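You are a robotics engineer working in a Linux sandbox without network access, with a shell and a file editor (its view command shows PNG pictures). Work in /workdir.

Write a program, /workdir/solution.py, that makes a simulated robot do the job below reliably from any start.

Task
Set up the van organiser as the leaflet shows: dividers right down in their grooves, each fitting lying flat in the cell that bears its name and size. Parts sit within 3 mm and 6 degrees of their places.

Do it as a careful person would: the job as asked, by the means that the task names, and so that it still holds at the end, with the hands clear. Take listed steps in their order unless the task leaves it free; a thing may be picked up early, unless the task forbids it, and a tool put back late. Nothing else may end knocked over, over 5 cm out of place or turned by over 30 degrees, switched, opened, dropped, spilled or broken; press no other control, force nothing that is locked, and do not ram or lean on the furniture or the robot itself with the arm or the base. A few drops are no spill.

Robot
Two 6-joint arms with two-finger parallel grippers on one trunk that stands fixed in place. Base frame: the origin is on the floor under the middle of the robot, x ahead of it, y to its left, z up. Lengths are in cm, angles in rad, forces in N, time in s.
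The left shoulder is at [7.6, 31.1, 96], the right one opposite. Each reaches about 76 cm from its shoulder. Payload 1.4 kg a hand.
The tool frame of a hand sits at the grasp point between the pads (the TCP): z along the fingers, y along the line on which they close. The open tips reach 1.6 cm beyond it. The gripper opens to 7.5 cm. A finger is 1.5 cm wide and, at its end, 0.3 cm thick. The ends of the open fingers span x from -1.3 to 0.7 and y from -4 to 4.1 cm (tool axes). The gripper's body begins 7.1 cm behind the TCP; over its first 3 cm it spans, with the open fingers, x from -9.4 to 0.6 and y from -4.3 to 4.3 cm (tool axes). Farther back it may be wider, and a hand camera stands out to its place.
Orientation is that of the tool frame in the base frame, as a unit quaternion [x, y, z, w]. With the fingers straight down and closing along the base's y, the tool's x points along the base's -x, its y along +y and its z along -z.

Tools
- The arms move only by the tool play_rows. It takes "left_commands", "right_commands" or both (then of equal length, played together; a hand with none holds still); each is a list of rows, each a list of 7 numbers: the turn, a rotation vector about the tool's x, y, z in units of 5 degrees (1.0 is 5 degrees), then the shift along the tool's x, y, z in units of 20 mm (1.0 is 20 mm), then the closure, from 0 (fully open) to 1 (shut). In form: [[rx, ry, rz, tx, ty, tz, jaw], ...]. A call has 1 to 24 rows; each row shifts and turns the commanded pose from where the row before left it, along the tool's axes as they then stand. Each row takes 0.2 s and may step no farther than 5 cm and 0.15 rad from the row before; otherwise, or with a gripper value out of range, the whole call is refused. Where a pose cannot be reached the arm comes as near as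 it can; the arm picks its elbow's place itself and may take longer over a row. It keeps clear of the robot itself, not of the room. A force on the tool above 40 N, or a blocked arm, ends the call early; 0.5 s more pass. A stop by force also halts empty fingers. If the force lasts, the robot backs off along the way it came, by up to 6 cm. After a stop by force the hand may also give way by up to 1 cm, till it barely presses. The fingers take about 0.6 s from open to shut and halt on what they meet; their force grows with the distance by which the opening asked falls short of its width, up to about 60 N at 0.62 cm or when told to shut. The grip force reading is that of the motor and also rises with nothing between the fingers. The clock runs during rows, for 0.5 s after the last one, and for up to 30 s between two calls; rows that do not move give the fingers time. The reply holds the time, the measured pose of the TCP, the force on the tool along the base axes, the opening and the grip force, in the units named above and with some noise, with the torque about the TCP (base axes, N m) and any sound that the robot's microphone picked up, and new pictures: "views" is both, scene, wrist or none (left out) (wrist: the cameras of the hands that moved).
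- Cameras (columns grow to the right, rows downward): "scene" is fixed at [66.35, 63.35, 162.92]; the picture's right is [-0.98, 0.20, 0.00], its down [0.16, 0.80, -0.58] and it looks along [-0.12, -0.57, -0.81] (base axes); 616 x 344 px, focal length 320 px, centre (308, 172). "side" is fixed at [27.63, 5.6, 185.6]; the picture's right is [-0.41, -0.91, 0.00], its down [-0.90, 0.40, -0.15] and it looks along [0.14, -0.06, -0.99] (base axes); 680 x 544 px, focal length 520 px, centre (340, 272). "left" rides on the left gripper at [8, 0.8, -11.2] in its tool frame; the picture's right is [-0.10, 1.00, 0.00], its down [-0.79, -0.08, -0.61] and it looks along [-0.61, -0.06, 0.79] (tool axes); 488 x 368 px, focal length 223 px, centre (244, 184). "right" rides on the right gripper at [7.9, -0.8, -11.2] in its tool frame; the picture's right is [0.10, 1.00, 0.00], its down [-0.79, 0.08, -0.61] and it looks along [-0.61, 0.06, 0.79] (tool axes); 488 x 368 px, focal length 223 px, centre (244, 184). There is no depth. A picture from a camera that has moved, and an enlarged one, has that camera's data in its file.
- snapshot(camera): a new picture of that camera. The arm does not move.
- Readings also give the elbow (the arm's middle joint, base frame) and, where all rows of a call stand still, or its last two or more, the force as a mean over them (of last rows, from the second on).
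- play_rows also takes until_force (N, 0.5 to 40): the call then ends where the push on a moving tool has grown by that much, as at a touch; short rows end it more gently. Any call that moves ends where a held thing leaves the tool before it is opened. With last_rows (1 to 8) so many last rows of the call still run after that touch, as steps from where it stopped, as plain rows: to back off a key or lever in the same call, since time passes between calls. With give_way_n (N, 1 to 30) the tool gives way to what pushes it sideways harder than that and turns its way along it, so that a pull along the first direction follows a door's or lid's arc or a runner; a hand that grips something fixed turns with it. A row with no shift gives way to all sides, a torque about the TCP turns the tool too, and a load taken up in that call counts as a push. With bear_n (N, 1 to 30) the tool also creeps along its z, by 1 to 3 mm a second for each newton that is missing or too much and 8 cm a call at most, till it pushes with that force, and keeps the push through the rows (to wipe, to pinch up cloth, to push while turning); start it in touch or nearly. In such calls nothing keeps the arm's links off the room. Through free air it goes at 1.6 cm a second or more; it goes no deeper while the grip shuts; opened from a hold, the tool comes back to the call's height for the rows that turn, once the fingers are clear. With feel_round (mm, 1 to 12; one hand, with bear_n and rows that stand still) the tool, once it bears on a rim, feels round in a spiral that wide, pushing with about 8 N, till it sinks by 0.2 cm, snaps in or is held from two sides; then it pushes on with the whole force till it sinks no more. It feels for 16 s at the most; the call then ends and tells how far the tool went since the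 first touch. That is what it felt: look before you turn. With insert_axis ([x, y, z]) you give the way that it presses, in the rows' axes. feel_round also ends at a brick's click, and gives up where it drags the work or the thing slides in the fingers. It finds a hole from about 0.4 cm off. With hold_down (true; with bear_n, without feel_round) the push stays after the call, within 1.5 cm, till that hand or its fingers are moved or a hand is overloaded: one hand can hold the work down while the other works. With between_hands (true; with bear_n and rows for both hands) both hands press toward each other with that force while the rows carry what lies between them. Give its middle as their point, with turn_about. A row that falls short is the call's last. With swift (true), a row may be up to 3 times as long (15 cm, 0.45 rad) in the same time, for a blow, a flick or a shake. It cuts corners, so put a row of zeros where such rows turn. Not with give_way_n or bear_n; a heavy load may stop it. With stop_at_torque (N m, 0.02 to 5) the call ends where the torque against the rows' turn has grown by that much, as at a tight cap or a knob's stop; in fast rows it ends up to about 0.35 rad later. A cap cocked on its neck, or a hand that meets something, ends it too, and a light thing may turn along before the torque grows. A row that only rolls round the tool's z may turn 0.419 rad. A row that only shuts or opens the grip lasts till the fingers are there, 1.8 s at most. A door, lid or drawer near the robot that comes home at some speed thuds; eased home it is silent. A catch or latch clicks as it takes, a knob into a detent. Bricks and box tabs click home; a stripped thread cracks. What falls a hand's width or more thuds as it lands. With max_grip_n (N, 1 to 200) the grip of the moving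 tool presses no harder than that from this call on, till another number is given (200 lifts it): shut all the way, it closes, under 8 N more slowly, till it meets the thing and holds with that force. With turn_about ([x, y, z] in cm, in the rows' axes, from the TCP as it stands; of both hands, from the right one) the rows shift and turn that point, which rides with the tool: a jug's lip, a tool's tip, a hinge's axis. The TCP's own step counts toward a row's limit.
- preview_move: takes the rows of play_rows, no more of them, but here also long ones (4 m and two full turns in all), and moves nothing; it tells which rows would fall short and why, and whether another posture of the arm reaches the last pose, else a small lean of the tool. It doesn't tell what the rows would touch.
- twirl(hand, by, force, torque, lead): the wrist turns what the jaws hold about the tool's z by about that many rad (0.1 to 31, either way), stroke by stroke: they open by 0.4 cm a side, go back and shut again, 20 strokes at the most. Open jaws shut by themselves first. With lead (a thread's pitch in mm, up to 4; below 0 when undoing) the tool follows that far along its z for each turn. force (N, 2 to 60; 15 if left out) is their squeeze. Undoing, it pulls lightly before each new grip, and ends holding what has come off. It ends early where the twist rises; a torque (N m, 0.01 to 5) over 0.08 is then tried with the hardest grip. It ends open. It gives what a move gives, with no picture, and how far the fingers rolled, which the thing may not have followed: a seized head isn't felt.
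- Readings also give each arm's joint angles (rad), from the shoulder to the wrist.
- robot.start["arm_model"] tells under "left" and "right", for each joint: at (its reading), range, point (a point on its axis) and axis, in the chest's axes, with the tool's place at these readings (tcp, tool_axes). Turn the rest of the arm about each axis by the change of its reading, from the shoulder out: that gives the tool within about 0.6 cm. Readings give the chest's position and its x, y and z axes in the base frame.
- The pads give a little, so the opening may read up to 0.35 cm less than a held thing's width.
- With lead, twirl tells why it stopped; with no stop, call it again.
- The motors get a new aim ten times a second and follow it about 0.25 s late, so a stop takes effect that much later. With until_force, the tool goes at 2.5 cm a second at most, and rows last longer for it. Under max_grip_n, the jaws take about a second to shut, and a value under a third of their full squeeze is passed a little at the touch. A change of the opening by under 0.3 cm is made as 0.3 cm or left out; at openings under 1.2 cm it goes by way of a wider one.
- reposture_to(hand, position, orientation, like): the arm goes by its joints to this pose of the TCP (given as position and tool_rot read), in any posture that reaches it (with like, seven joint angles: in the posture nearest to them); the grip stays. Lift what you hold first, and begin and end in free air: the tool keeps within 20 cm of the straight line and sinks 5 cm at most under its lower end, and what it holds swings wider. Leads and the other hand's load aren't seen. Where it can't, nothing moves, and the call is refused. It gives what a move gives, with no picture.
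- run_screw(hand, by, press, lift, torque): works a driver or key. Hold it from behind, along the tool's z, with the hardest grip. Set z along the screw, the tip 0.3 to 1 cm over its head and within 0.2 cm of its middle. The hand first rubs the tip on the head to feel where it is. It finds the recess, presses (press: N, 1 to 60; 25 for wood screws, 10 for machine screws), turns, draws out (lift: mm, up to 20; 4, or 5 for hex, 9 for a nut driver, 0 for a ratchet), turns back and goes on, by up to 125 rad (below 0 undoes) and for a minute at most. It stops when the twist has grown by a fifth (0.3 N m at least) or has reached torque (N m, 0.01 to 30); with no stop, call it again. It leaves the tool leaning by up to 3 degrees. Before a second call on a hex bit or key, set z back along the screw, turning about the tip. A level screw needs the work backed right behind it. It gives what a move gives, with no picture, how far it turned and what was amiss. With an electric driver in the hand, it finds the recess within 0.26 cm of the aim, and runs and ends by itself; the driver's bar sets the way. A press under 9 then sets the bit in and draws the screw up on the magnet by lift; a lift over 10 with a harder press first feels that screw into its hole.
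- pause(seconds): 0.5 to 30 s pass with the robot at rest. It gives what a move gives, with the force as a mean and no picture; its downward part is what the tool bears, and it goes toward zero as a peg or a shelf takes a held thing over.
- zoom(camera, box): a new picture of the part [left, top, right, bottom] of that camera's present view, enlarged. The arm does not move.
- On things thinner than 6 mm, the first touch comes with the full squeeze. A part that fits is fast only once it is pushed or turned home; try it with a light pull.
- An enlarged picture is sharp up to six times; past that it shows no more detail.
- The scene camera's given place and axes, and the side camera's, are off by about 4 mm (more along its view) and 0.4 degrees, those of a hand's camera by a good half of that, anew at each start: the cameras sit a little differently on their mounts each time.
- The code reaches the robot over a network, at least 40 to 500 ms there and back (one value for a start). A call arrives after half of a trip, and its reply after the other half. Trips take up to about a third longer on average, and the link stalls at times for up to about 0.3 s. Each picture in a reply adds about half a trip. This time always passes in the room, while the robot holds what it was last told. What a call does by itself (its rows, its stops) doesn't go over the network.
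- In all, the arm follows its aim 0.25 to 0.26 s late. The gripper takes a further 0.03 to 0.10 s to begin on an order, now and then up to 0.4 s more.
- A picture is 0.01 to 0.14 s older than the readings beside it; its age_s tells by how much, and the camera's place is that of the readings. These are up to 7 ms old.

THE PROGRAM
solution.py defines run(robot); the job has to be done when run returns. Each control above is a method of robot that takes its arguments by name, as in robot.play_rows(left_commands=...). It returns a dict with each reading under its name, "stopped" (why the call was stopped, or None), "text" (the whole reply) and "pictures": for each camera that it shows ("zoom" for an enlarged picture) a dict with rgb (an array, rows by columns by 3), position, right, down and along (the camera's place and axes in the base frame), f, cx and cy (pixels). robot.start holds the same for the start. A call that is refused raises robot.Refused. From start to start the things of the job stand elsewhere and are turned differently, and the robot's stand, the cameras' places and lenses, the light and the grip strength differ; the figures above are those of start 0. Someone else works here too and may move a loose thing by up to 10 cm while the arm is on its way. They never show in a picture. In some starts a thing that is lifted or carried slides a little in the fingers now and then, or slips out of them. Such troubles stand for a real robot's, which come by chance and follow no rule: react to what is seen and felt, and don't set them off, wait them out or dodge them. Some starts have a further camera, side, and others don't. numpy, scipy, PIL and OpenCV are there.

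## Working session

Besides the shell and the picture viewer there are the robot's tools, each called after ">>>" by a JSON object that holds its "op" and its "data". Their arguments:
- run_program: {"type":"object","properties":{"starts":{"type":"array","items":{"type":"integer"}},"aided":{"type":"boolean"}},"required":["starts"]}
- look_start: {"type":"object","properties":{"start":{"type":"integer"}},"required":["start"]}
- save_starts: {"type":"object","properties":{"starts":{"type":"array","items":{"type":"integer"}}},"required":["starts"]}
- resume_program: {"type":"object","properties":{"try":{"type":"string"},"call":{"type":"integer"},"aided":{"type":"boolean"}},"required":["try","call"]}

Start 0 reads:
clock: 0.0
left_position: [25.49, 46.82, 99.51]
left_tool_rot: [-0.009, 1.0, 0.003, -0.005]
left_wrist_force: [0.0, -0.4, 0.5]
left_torque: [-0.01, -0.03, 0.0]
left_gripper_width: 7.51
left_grip_force: 0.0
left_joint angles: [-0.609, 0.084, 0.0, 1.679, 1.384, 1.581, -0.592]
left_elbow: [9.39, 32.4, 122.3]
right_position: [26.87, -45.22, 100.21]
right_tool_rot: [0.007, 1.0, 0.003, -0.004]
right_wrist_force: [-0.8, 0.1, -1.3]
right_torque: [0.01, 0.0, 0.0]
right_gripper_width: 7.51
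right_grip_force: 0.1
right_joint angles: [-0.545, 0.099, 0.0, 1.635, 1.417, 1.571, -0.529]
right_elbow: [9.98, -32.4, 122.29]
chest position: [0.01, 0.0, 96.0]
chest axes: [[1.0, 0.0004, 0.0], [-0.0004, 1.0, 0.0], [0.0, 0.0, 1.0]]
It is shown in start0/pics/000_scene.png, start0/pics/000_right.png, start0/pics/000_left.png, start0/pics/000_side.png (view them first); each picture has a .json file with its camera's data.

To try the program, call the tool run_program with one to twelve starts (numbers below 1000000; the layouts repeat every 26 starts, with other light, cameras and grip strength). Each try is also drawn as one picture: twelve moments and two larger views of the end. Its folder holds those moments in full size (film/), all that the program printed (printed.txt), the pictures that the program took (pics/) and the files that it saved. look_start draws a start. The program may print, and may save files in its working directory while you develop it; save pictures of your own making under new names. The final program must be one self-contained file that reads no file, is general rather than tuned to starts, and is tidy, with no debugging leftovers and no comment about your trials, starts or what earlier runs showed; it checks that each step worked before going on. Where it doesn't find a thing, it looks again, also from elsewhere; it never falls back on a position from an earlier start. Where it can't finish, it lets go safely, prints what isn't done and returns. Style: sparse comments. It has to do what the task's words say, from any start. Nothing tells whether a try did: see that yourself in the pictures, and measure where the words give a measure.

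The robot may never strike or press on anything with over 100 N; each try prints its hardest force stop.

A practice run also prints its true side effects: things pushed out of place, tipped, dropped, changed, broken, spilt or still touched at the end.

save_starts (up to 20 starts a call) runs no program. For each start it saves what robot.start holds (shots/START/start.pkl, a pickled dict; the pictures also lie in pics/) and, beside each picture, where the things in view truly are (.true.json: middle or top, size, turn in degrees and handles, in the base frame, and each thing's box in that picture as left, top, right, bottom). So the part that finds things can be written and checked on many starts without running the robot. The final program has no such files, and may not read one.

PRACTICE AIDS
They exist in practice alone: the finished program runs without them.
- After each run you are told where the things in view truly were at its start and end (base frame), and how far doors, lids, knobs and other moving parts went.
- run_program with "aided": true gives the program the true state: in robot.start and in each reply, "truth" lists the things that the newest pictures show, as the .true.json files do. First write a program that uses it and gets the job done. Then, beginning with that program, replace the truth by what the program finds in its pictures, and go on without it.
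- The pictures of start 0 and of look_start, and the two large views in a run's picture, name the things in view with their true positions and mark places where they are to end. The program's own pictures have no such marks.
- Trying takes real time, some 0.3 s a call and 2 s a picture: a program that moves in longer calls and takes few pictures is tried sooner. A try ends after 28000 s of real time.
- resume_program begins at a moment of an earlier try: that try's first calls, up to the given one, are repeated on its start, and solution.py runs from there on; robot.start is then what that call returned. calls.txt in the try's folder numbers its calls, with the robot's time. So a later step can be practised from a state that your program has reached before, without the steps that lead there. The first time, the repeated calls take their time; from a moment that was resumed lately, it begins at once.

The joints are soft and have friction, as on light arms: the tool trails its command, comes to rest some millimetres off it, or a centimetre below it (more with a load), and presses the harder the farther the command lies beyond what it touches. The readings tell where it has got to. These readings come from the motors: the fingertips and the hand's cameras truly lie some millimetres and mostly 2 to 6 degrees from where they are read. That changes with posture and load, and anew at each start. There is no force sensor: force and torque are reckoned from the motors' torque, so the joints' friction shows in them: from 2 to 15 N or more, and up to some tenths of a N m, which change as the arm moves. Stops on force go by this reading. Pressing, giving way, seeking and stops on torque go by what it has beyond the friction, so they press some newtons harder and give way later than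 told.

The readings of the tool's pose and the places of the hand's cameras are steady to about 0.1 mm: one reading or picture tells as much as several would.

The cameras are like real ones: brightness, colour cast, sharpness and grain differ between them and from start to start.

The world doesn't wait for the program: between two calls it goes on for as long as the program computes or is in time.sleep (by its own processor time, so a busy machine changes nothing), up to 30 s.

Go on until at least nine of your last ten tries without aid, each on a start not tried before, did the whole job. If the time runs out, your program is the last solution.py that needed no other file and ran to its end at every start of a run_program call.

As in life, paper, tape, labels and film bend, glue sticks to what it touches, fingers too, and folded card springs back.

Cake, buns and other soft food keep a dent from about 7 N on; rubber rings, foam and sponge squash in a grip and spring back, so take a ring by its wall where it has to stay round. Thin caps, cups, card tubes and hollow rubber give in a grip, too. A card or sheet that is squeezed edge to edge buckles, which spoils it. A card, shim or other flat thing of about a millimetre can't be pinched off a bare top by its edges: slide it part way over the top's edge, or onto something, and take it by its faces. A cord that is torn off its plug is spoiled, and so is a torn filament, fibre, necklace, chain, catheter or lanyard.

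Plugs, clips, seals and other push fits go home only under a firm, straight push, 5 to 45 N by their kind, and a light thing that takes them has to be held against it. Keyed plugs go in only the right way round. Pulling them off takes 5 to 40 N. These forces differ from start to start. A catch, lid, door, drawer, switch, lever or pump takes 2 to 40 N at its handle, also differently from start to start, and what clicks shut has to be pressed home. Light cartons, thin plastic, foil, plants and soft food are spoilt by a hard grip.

```bash
cd /workdir && ls -laR . | head -60 && cat start0/pics/*.json | head -300
```

```text
.:
total 16
drwxr-xr-x  4 agent agent 4096 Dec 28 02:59 .
drwxr-xr-x 22 root  root  4096 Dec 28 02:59 ..
drwxr-xr-x  2 agent agent 4096 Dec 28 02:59 pics
drwxr-xr-x  3 agent agent 4096 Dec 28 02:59 start0

./pics:
total 8
drwxr-xr-x 2 agent agent 4096 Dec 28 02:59 .
drwxr-xr-x 4 agent agent 4096 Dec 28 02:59 ..

./start0:
total 12
drwxr-xr-x 3 agent agent 4096 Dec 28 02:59 .
drwxr-xr-x 4 agent agent 4096 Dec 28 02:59 ..
drwxr-xr-x 2 agent agent 4096 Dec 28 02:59 pics

./start0/pics:
total 1476
drwxr-xr-x 2 agent agent   4096 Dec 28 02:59 .
drwxr-xr-x 3 agent agent   4096 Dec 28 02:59 ..
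-rw-r--r-- 1 agent agent    194 Jan  1  1970 000_left.json
-rw-r--r-- 1 agent agent 297980 Jan  1  1970 000_left.png
-rw-r--r-- 1 agent agent    197 Jan  1  1970 000_right.json
-rw-r--r-- 1 agent agent 276044 Jan  1  1970 000_right.png
-rw-r--r-- 1 agent agent    196 Jan  1  1970 000_scene.json
-rw-r--r-- 1 agent agent 305335 Jan  1  1970 000_scene.png
-rw-r--r-- 1 agent agent    192 Jan  1  1970 000_side.json
-rw-r--r-- 1 agent agent 600860 Jan  1  1970 000_side.png
{"position": [17.55, 47.42, 110.77], "right": [0.0821, 0.9966, 0.004], "down": [0.7941, -0.0679, 0.604], "along": [0.6021, -0.0464, -0.797], "f": 222.7, "cx": 244.0, "cy": 184.0, "age_s": 0.096}{"position": [19.04, -45.98, 111.55], "right": [-0.0822, 0.9966, 0.0048], "down": [0.7937, 0.0627, 0.6051], "along": [0.6027, 0.0536, -0.7962], "f": 222.7, "cx": 244.0, "cy": 184.0, "age_s": 0.098}{"position": [66.35, 63.35, 162.92], "right": [-0.9799, 0.1994, 0.0], "down": [0.1621, 0.7965, -0.5825], "along": [-0.1161, -0.5708, -0.8128], "f": 320.3, "cx": 308.0, "cy": 172.0, "age_s": 0.121}{"position": [27.63, 5.6, 185.6], "right": [-0.4098, -0.9122, 0.0], "down": [-0.9012, 0.4049, -0.1543], "along": [0.1408, -0.0632, -0.988], "f": 519.7, "cx": 340.0, "cy": 272.0, "age_s": 0.11}
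```

View /workdir/start0/pics/000_scene.png

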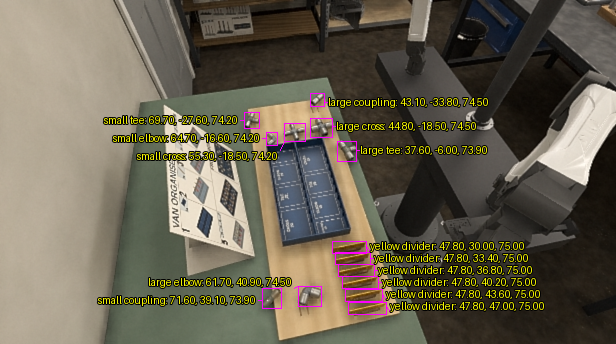

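View /workdir/start0/pics/000_side.png

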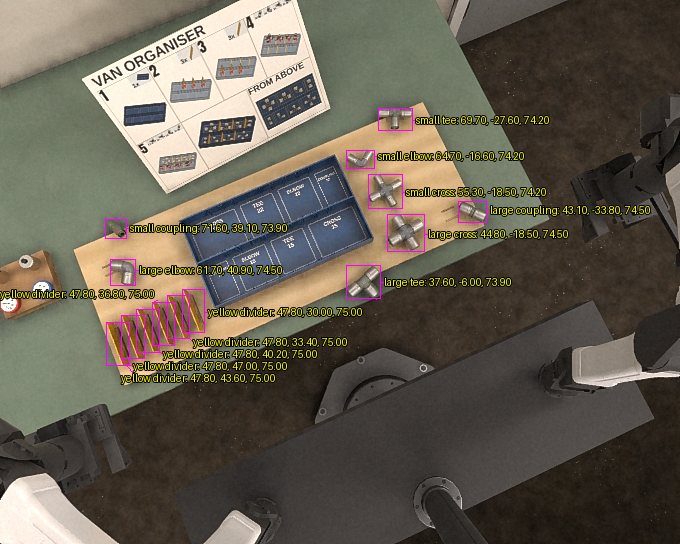

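View /workdir/start0/pics/000_left.png

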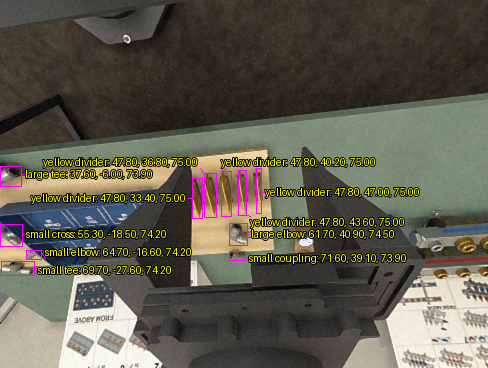

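View /workdir/start0/pics/000_right.png

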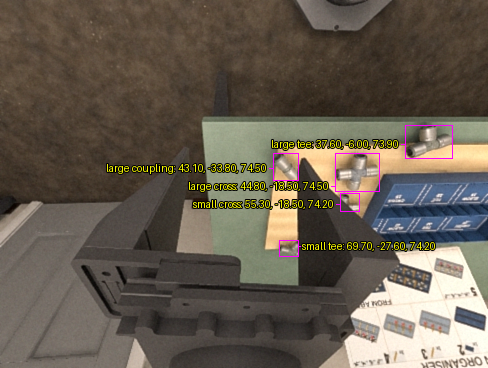

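>>> {"op": "save_starts", "data": {"starts": [0,1,2,3,4,5,6,7,8,9,10,11,12,13,14,15,16,17,18,19]}}

```text
shots/0: start.pkl, pics/000_scene.true.json, pics/000_right.true.json, pics/000_left.true.json, pics/000_side.true.json
shots/1: start.pkl, pics/000_scene.true.json, pics/000_right.true.json, pics/000_left.true.json, pics/000_side.true.json
shots/2: start.pkl, pics/000_scene.true.json, pics/000_right.true.json, pics/000_left.true.json, pics/000_side.true.json
shots/3: start.pkl, pics/000_scene.true.json, pics/000_right.true.json, pics/000_left.true.json, pics/000_side.true.json
shots/4: start.pkl, pics/000_scene.true.json, pics/000_right.true.json, pics/000_left.true.json, pics/000_side.true.json
shots/5: start.pkl, pics/000_scene.true.json, pics/000_right.true.json, pics/000_left.true.json, pics/000_side.true.json
shots/6: start.pkl, pics/000_scene.true.json, pics/000_right.true.json, pics/000_left.true.json, pics/000_side.true.json
shots/7: start.pkl, pics/000_scene.true.json, pics/000_right.true.json, pics/000_left.true.json, pics/000_side.true.json
shots/8: start.pkl, pics/000_scene.true.json, pics/000_right.true.json, pics/000_left.true.json, pics/000_side.true.json
shots/9: start.pkl, pics/000_scene.true.json, pics/000_right.true.json, pics/000_left.true.json, pics/000_side.true.json
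shots/10: start.pkl, pics/000_scene.true.json, pics/000_right.true.json, pics/000_left.true.json, pics/000_side.true.json
shots/11: start.pkl, pics/000_scene.true.json, pics/000_right.true.json, pics/000_left.true.json, pics/000_side.true.json
shots/12: start.pkl, pics/000_scene.true.json, pics/000_right.true.json, pics/000_left.true.json, pics/000_side.true.json
shots/13: start.pkl, pics/000_scene.true.json, pics/000_right.true.json, pics/000_left.true.json, pics/000_side.true.json
shots/14: start.pkl, pics/000_scene.true.json, pics/000_right.true.json, pics/000_left.true.json, pics/000_side.true.json
shots/15: start.pkl, pics/000_scene.true.json, pics/000_right.true.json, pics/000_left.true.json, pics/000_side.true.json
shots/16: start.pkl, pics/000_scene.true.json, pics/000_right.true.json, pics/000_left.true.json, pics/000_side.true.json
shots/17: start.pkl, pics/000_scene.true.json, pics/000_right.true.json, pics/000_left.true.json, pics/000_side.true.json
shots/18: start.pkl, pics/000_scene.true.json, pics/000_right.true.json, pics/000_left.true.json, pics/000_side.true.json
shots/19: start.pkl, pics/000_scene.true.json, pics/000_right.true.json, pics/000_left.true.json, pics/000_side.true.json
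```

```bash
cd /workdir && nproc && free -g && python3 -c "import numpy, scipy, cv2, PIL, sys; print(sys.version, numpy.__version__, scipy.__version__, cv2.__version__, PIL.__version__)"; pip list 2>/dev/null | head -50; fc-list | head
```

```text
2
               total        used        free      shared  buff/cache   available
Mem:               3           0           3           0           0           3
Swap:              0           0           0
3.13.15 (main, Aug  5 2026, 12:25:43) [GCC 15.3.0] 2.3.5 1.16.1 4.12.0 12.3.0bash: fc-list: command not found
```

>>> {"op": "save_starts", "data": {"starts": [20,21,22,23,24,25,26,27,28,29,30,31,32,33,34,35,36,37,38,39]}}

```text
shots/20: start.pkl, pics/000_scene.true.json, pics/000_right.true.json, pics/000_left.true.json, pics/000_side.true.json
shots/21: start.pkl, pics/000_scene.true.json, pics/000_right.true.json, pics/000_left.true.json, pics/000_side.true.json
shots/22: start.pkl, pics/000_scene.true.json, pics/000_right.true.json, pics/000_left.true.json, pics/000_side.true.json
shots/23: start.pkl, pics/000_scene.true.json, pics/000_right.true.json, pics/000_left.true.json, pics/000_side.true.json
shots/24: start.pkl, pics/000_scene.true.json, pics/000_right.true.json, pics/000_left.true.json, pics/000_side.true.json
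shots/25: start.pkl, pics/000_scene.true.json, pics/000_right.true.json, pics/000_left.true.json, pics/000_side.true.json
shots/26: start.pkl, pics/000_scene.true.json, pics/000_right.true.json, pics/000_left.true.json, pics/000_side.true.json
shots/27: start.pkl, pics/000_scene.true.json, pics/000_right.true.json, pics/000_left.true.json, pics/000_side.true.json
shots/28: start.pkl, pics/000_scene.true.json, pics/000_right.true.json, pics/000_left.true.json, pics/000_side.true.json
shots/29: start.pkl, pics/000_scene.true.json, pics/000_right.true.json, pics/000_left.true.json, pics/000_side.true.json
shots/30: start.pkl, pics/000_scene.true.json, pics/000_right.true.json, pics/000_left.true.json, pics/000_side.true.json
shots/31: start.pkl, pics/000_scene.true.json, pics/000_right.true.json, pics/000_left.true.json, pics/000_side.true.json
shots/32: start.pkl, pics/000_scene.true.json, pics/000_right.true.json, pics/000_left.true.json, pics/000_side.true.json
shots/33: start.pkl, pics/000_scene.true.json, pics/000_right.true.json, pics/000_left.true.json, pics/000_side.true.json
shots/34: start.pkl, pics/000_scene.true.json, pics/000_right.true.json, pics/000_left.true.json, pics/000_side.true.json
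shots/35: start.pkl, pics/000_scene.true.json, pics/000_right.true.json, pics/000_left.true.json, pics/000_side.true.json
shots/36: start.pkl, pics/000_scene.true.json, pics/000_right.true.json, pics/000_left.true.json, pics/000_side.true.json
shots/37: start.pkl, pics/000_scene.true.json, pics/000_right.true.json, pics/000_left.true.json, pics/000_side.true.json
shots/38: start.pkl, pics/000_scene.true.json, pics/000_right.true.json, pics/000_left.true.json, pics/000_side.true.json
shots/39: start.pkl, pics/000_scene.true.json, pics/000_right.true.json, pics/000_left.true.json, pics/000_side.true.json
```

```bash
cd /workdir && ls -R shots/0 && cat shots/0/pics/000_side.true.json && python3 -c "
import pickle
s=pickle.load(open('shots/0/start.pkl','rb'))
for k,v in s.items():
    if k=='pictures':
        for c,p in v.items(): print(c,{a:(b.shape if hasattr(b,'shape') and b.size>10 else b) for a,b in p.items()})
    else: print(k,':',v)
"; python3 -m pip list 2>/dev/null | head -40; ls /usr/share/fonts 2>/dev/null
```

```text
shots/0:
pics
start.pkl

shots/0/pics:
000_left.json
000_left.png
000_left.true.json
000_right.json
000_right.png
000_right.true.json
000_scene.json
000_scene.png
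000_scene.true.json
000_side.json
000_side.png
000_side.true.json
{"time_s": 0.0, "things": [{"name": "large cross", "centre": [44.8, -18.5, 74.5], "size": [8.2, 8.2, 2.6], "yaw": -83.0, "tilt": 0, "foot_top_z": [73.2, 75.8], "box": [387, 214, 424, 251]}, {"name": "yellow divider", "centre": [47.8, 47.0, 75.0], "size": [0.2, 9.7, 3.6], "yaw": -90.0, "tilt": 0, "foot_top_z": [73.2, 76.8], "box": [106, 322, 129, 365]}, {"name": "large tee", "centre": [37.6, -6.0, 73.9], "size": [7.8, 5.2, 2.6], "yaw": 107.0, "tilt": 18, "foot_top_z": [71.5, 76.4], "box": [346, 265, 380, 298]}, {"name": "yellow divider", "centre": [47.8, 43.6, 75.0], "size": [0.2, 9.7, 3.6], "yaw": -90.0, "tilt": 0, "foot_top_z": [73.2, 76.8], "box": [121, 315, 144, 358]}, {"name": "large elbow", "centre": [61.7, 40.9, 74.5], "size": [5.1, 5.1, 2.6], "yaw": 61.0, "tilt": 2, "foot_top_z": [73.2, 75.9], "box": [110, 259, 135, 285]}, {"name": "yellow divider", "centre": [47.8, 40.2, 75.0], "size": [0.2, 9.7, 3.6], "yaw": -90.0, "tilt": 0, "foot_top_z": [73.2, 76.8], "box": [136, 309, 159, 352]}, {"name": "large coupling", "centre": [43.1, -33.8, 74.5], "size": [5.9, 2.6, 2.6], "yaw": 42.0, "tilt": 0, "foot_top_z": [73.2, 75.8], "box": [458, 201, 486, 222]}, {"name": "small coupling", "centre": [71.6, 39.1, 73.9], "size": [5.6, 1.9, 1.9], "yaw": 28.0, "tilt": 24, "foot_top_z": [71.9, 76.0], "box": [105, 219, 126, 238]}, {"name": "yellow divider", "centre": [47.8, 36.8, 75.0], "size": [0.2, 9.7, 3.6], "yaw": -90.0, "tilt": 0, "foot_top_z": [73.2, 76.8], "box": [152, 302, 174, 345]}, {"name": "small elbow", "centre": [64.7, -16.6, 74.2], "size": [4.7, 4.7, 1.9], "yaw": -55.0, "tilt": 0, "foot_top_z": [73.2, 75.1], "box": [346, 150, 374, 168]}, {"name": "yellow divider", "centre": [47.8, 33.4, 75.0], "size": [0.2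, 9.7, 3.6], "yaw": -90.0, "tilt": 0, "foot_top_z": [73.2, 76.8], "box": [167, 295, 189, 338]}, {"name": "small tee", "centre": [69.7, -27.6, 74.2], "size": [7.5, 4.7, 1.9], "yaw": 65.0, "tilt": 1, "foot_top_z": [73.1, 75.2], "box": [378, 108, 412, 130]}, {"name": "yellow divider", "centre": [47.8, 30.0, 75.0], "size": [0.2, 9.7, 3.6], "yaw": -90.0, "tilt": 0, "foot_top_z": [73.2, 76.8], "box": [182, 289, 204, 332]}, {"name": "small cross", "centre": [55.3, -18.5, 74.2], "size": [7.9, 7.9, 1.9], "yaw": -85.0, "tilt": 0, "foot_top_z": [73.2, 75.1], "box": [368, 174, 402, 208]}]}stopped : None
text : clock: 0.0
left_position: [25.49, 46.82, 99.51]
left_tool_rot: [-0.009, 1.0, 0.003, -0.005]
left_wrist_force: [0.0, -0.4, 0.5]
left_torque: [-0.01, -0.03, 0.0]
left_gripper_width: 7.51
left_grip_force: 0.0
left_joint angles: [-0.609, 0.084, 0.0, 1.679, 1.384, 1.581, -0.592]
left_elbow: [9.39, 32.4, 122.3]
right_position: [26.87, -45.22, 100.21]
right_tool_rot: [0.007, 1.0, 0.003, -0.004]
right_wrist_force: [-0.8, 0.1, -1.3]
right_torque: [0.01, 0.0, 0.0]
right_gripper_width: 7.51
right_grip_force: 0.1
right_joint angles: [-0.545, 0.099, 0.0, 1.635, 1.417, 1.571, -0.529]
right_elbow: [9.98, -32.4, 122.29]
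chest position: [0.01, 0.0, 96.0]
chest axes: [[1.0, 0.0004, 0.0], [-0.0004, 1.0, 0.0], [0.0, 0.0, 1.0]]
clock : 0.0
left_position : [25.49, 46.82, 99.51]
left_tool_rot : [-0.009, 1.0, 0.003, -0.005]
left_wrist_force : [0.0, -0.4, 0.5]
left_torque : [-0.01, -0.03, 0.0]
left_gripper_width : 7.51
left_grip_force : 0.0
left_joint angles : [-0.609, 0.084, 0.0, 1.679, 1.384, 1.581, -0.592]
left_elbow : [9.39, 32.4, 122.3]
right_position : [26.87, -45.22, 100.21]
right_tool_rot : [0.007, 1.0, 0.003, -0.004]
right_wrist_force : [-0.8, 0.1, -1.3]
right_torque : [0.01, 0.0, 0.0]
right_gripper_width : 7.51
right_grip_force : 0.1
right_joint angles : [-0.545, 0.099, 0.0, 1.635, 1.417, 1.571, -0.529]
right_elbow : [9.98, -32.4, 122.29]
chest position : [0.01, 0.0, 96.0]
chest axes : [[1.0, 0.0004, 0.0], [-0.0004, 1.0, 0.0], [0.0, 0.0, 1.0]]
scene {'position': array([ 66.35,  63.35, 162.92]), 'right': array([-0.9799,  0.1994,  0.    ]), 'down': array([ 0.1621,  0.7965, -0.5825]), 'along': array([-0.1161, -0.5708, -0.8128]), 'f': 320.3, 'cx': 308.0, 'cy': 172.0, 'age_s': 0.121, 'rgb': (344, 616, 3)}
right {'position': array([ 19.04, -45.98, 111.55]), 'right': array([-0.0822,  0.9966,  0.0048]), 'down': array([0.7937, 0.0627, 0.6051]), 'along': array([ 0.6027,  0.0536, -0.7962]), 'f': 222.7, 'cx': 244.0, 'cy': 184.0, 'age_s': 0.098, 'rgb': (368, 488, 3)}
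left {'position': array([ 17.55,  47.42, 110.77]), 'right': array([0.0821, 0.9966, 0.004 ]), 'down': array([ 0.7941, -0.0679,  0.604 ]), 'along': array([ 0.6021, -0.0464, -0.797 ]), 'f': 222.7, 'cx': 244.0, 'cy': 184.0, 'age_s': 0.096, 'rgb': (368, 488, 3)}
side {'position': array([ 27.63,   5.6 , 185.6 ]), 'right': array([-0.4098, -0.9122,  0.    ]), 'down': array([-0.9012,  0.4049, -0.1543]), 'along': array([ 0.1408, -0.0632, -0.988 ]), 'f': 519.7, 'cx': 340.0, 'cy': 272.0, 'age_s': 0.11, 'rgb': (544, 680, 3)}
arm_model : {'left': {'at': [-0.60895, 0.08378, 0.0, 1.67936, 1.3837, 1.58144, -0.59254], 'range': [[-2.58309, 3.01942], [-1.53589, 2.05949], [0.0, 0.0], [0.03491, 3.05433], [-1.53589, 1.53589], [0.03491, 3.10669], [-2.05949, 2.05949]], 'point': [[6.0, 30.0, -4.09], [7.64, 31.14, 0.0], [7.64, 31.14, 0.0], [9.45, 32.4, 26.31], [30.12, 46.82, 27.52], [33.33, 49.06, 20.1], [30.05, 46.82, 16.59]], 'axis': [[0.0, 0.0, -1.0], [-0.572, 0.8202, 0.0], [0.0, 0.0, 0.0], [-0.572, 0.8202, 0.0], [-0.572, 0.8202, 0.0], [0.8202, 0.572, -0.0051], [0.0103, -0.0058, 0.9999]], 'slides': [False, False, False, False, False, False, False], 'tcp': [25.52, 46.82, 3.53], 'tool_axes': [[-0.9998, -0.0164, 0.0102], [-0.0164, 0.9999, 0.0059], [-0.0103, 0.0058, -0.9999]]}, 'right': {'at': [-0.54384, 0.09913, 0.0, 1.6352, 1.41773, 1.57115, -0.52936], 'range': [[-2.58309, 3.01942], [-1.53589, 2.05949], [0.0, 0.0], [0.03491, 3.05433], [-1.53589, 1.53589], [0.03491, 3.10669], [-2.05949, 2.05949]], 'point': [[6.0, -30.0, -4.09], [7.71, -31.03, 0.0], [7.71, -31.03, 0.0], [9.95, -32.38, 26.27], [31.47, -45.4, 28.2], [34.78, -47.4, 20.76], [31.37, -45.34, 17.27]], 'axis': [[0.0, 0.0, 1.0], [0.5174, 0.8557, 0.0], [0.0, 0.0, 0.0], [0.5174, 0.8557, 0.0], [0.5174, 0.8557, 0.0], [-0.8557, 0.5174, 0.0105],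 [-0.0092, 0.0052, -0.9999]], 'slides': [False, False, False, False, False, False, False], 'tcp': [26.85, -45.21, 4.21], 'tool_axes': [[-0.9999, 0.0144, 0.0093], [0.0145, 0.9999, 0.005], [-0.0092, 0.0052, -0.9999]]}}
```

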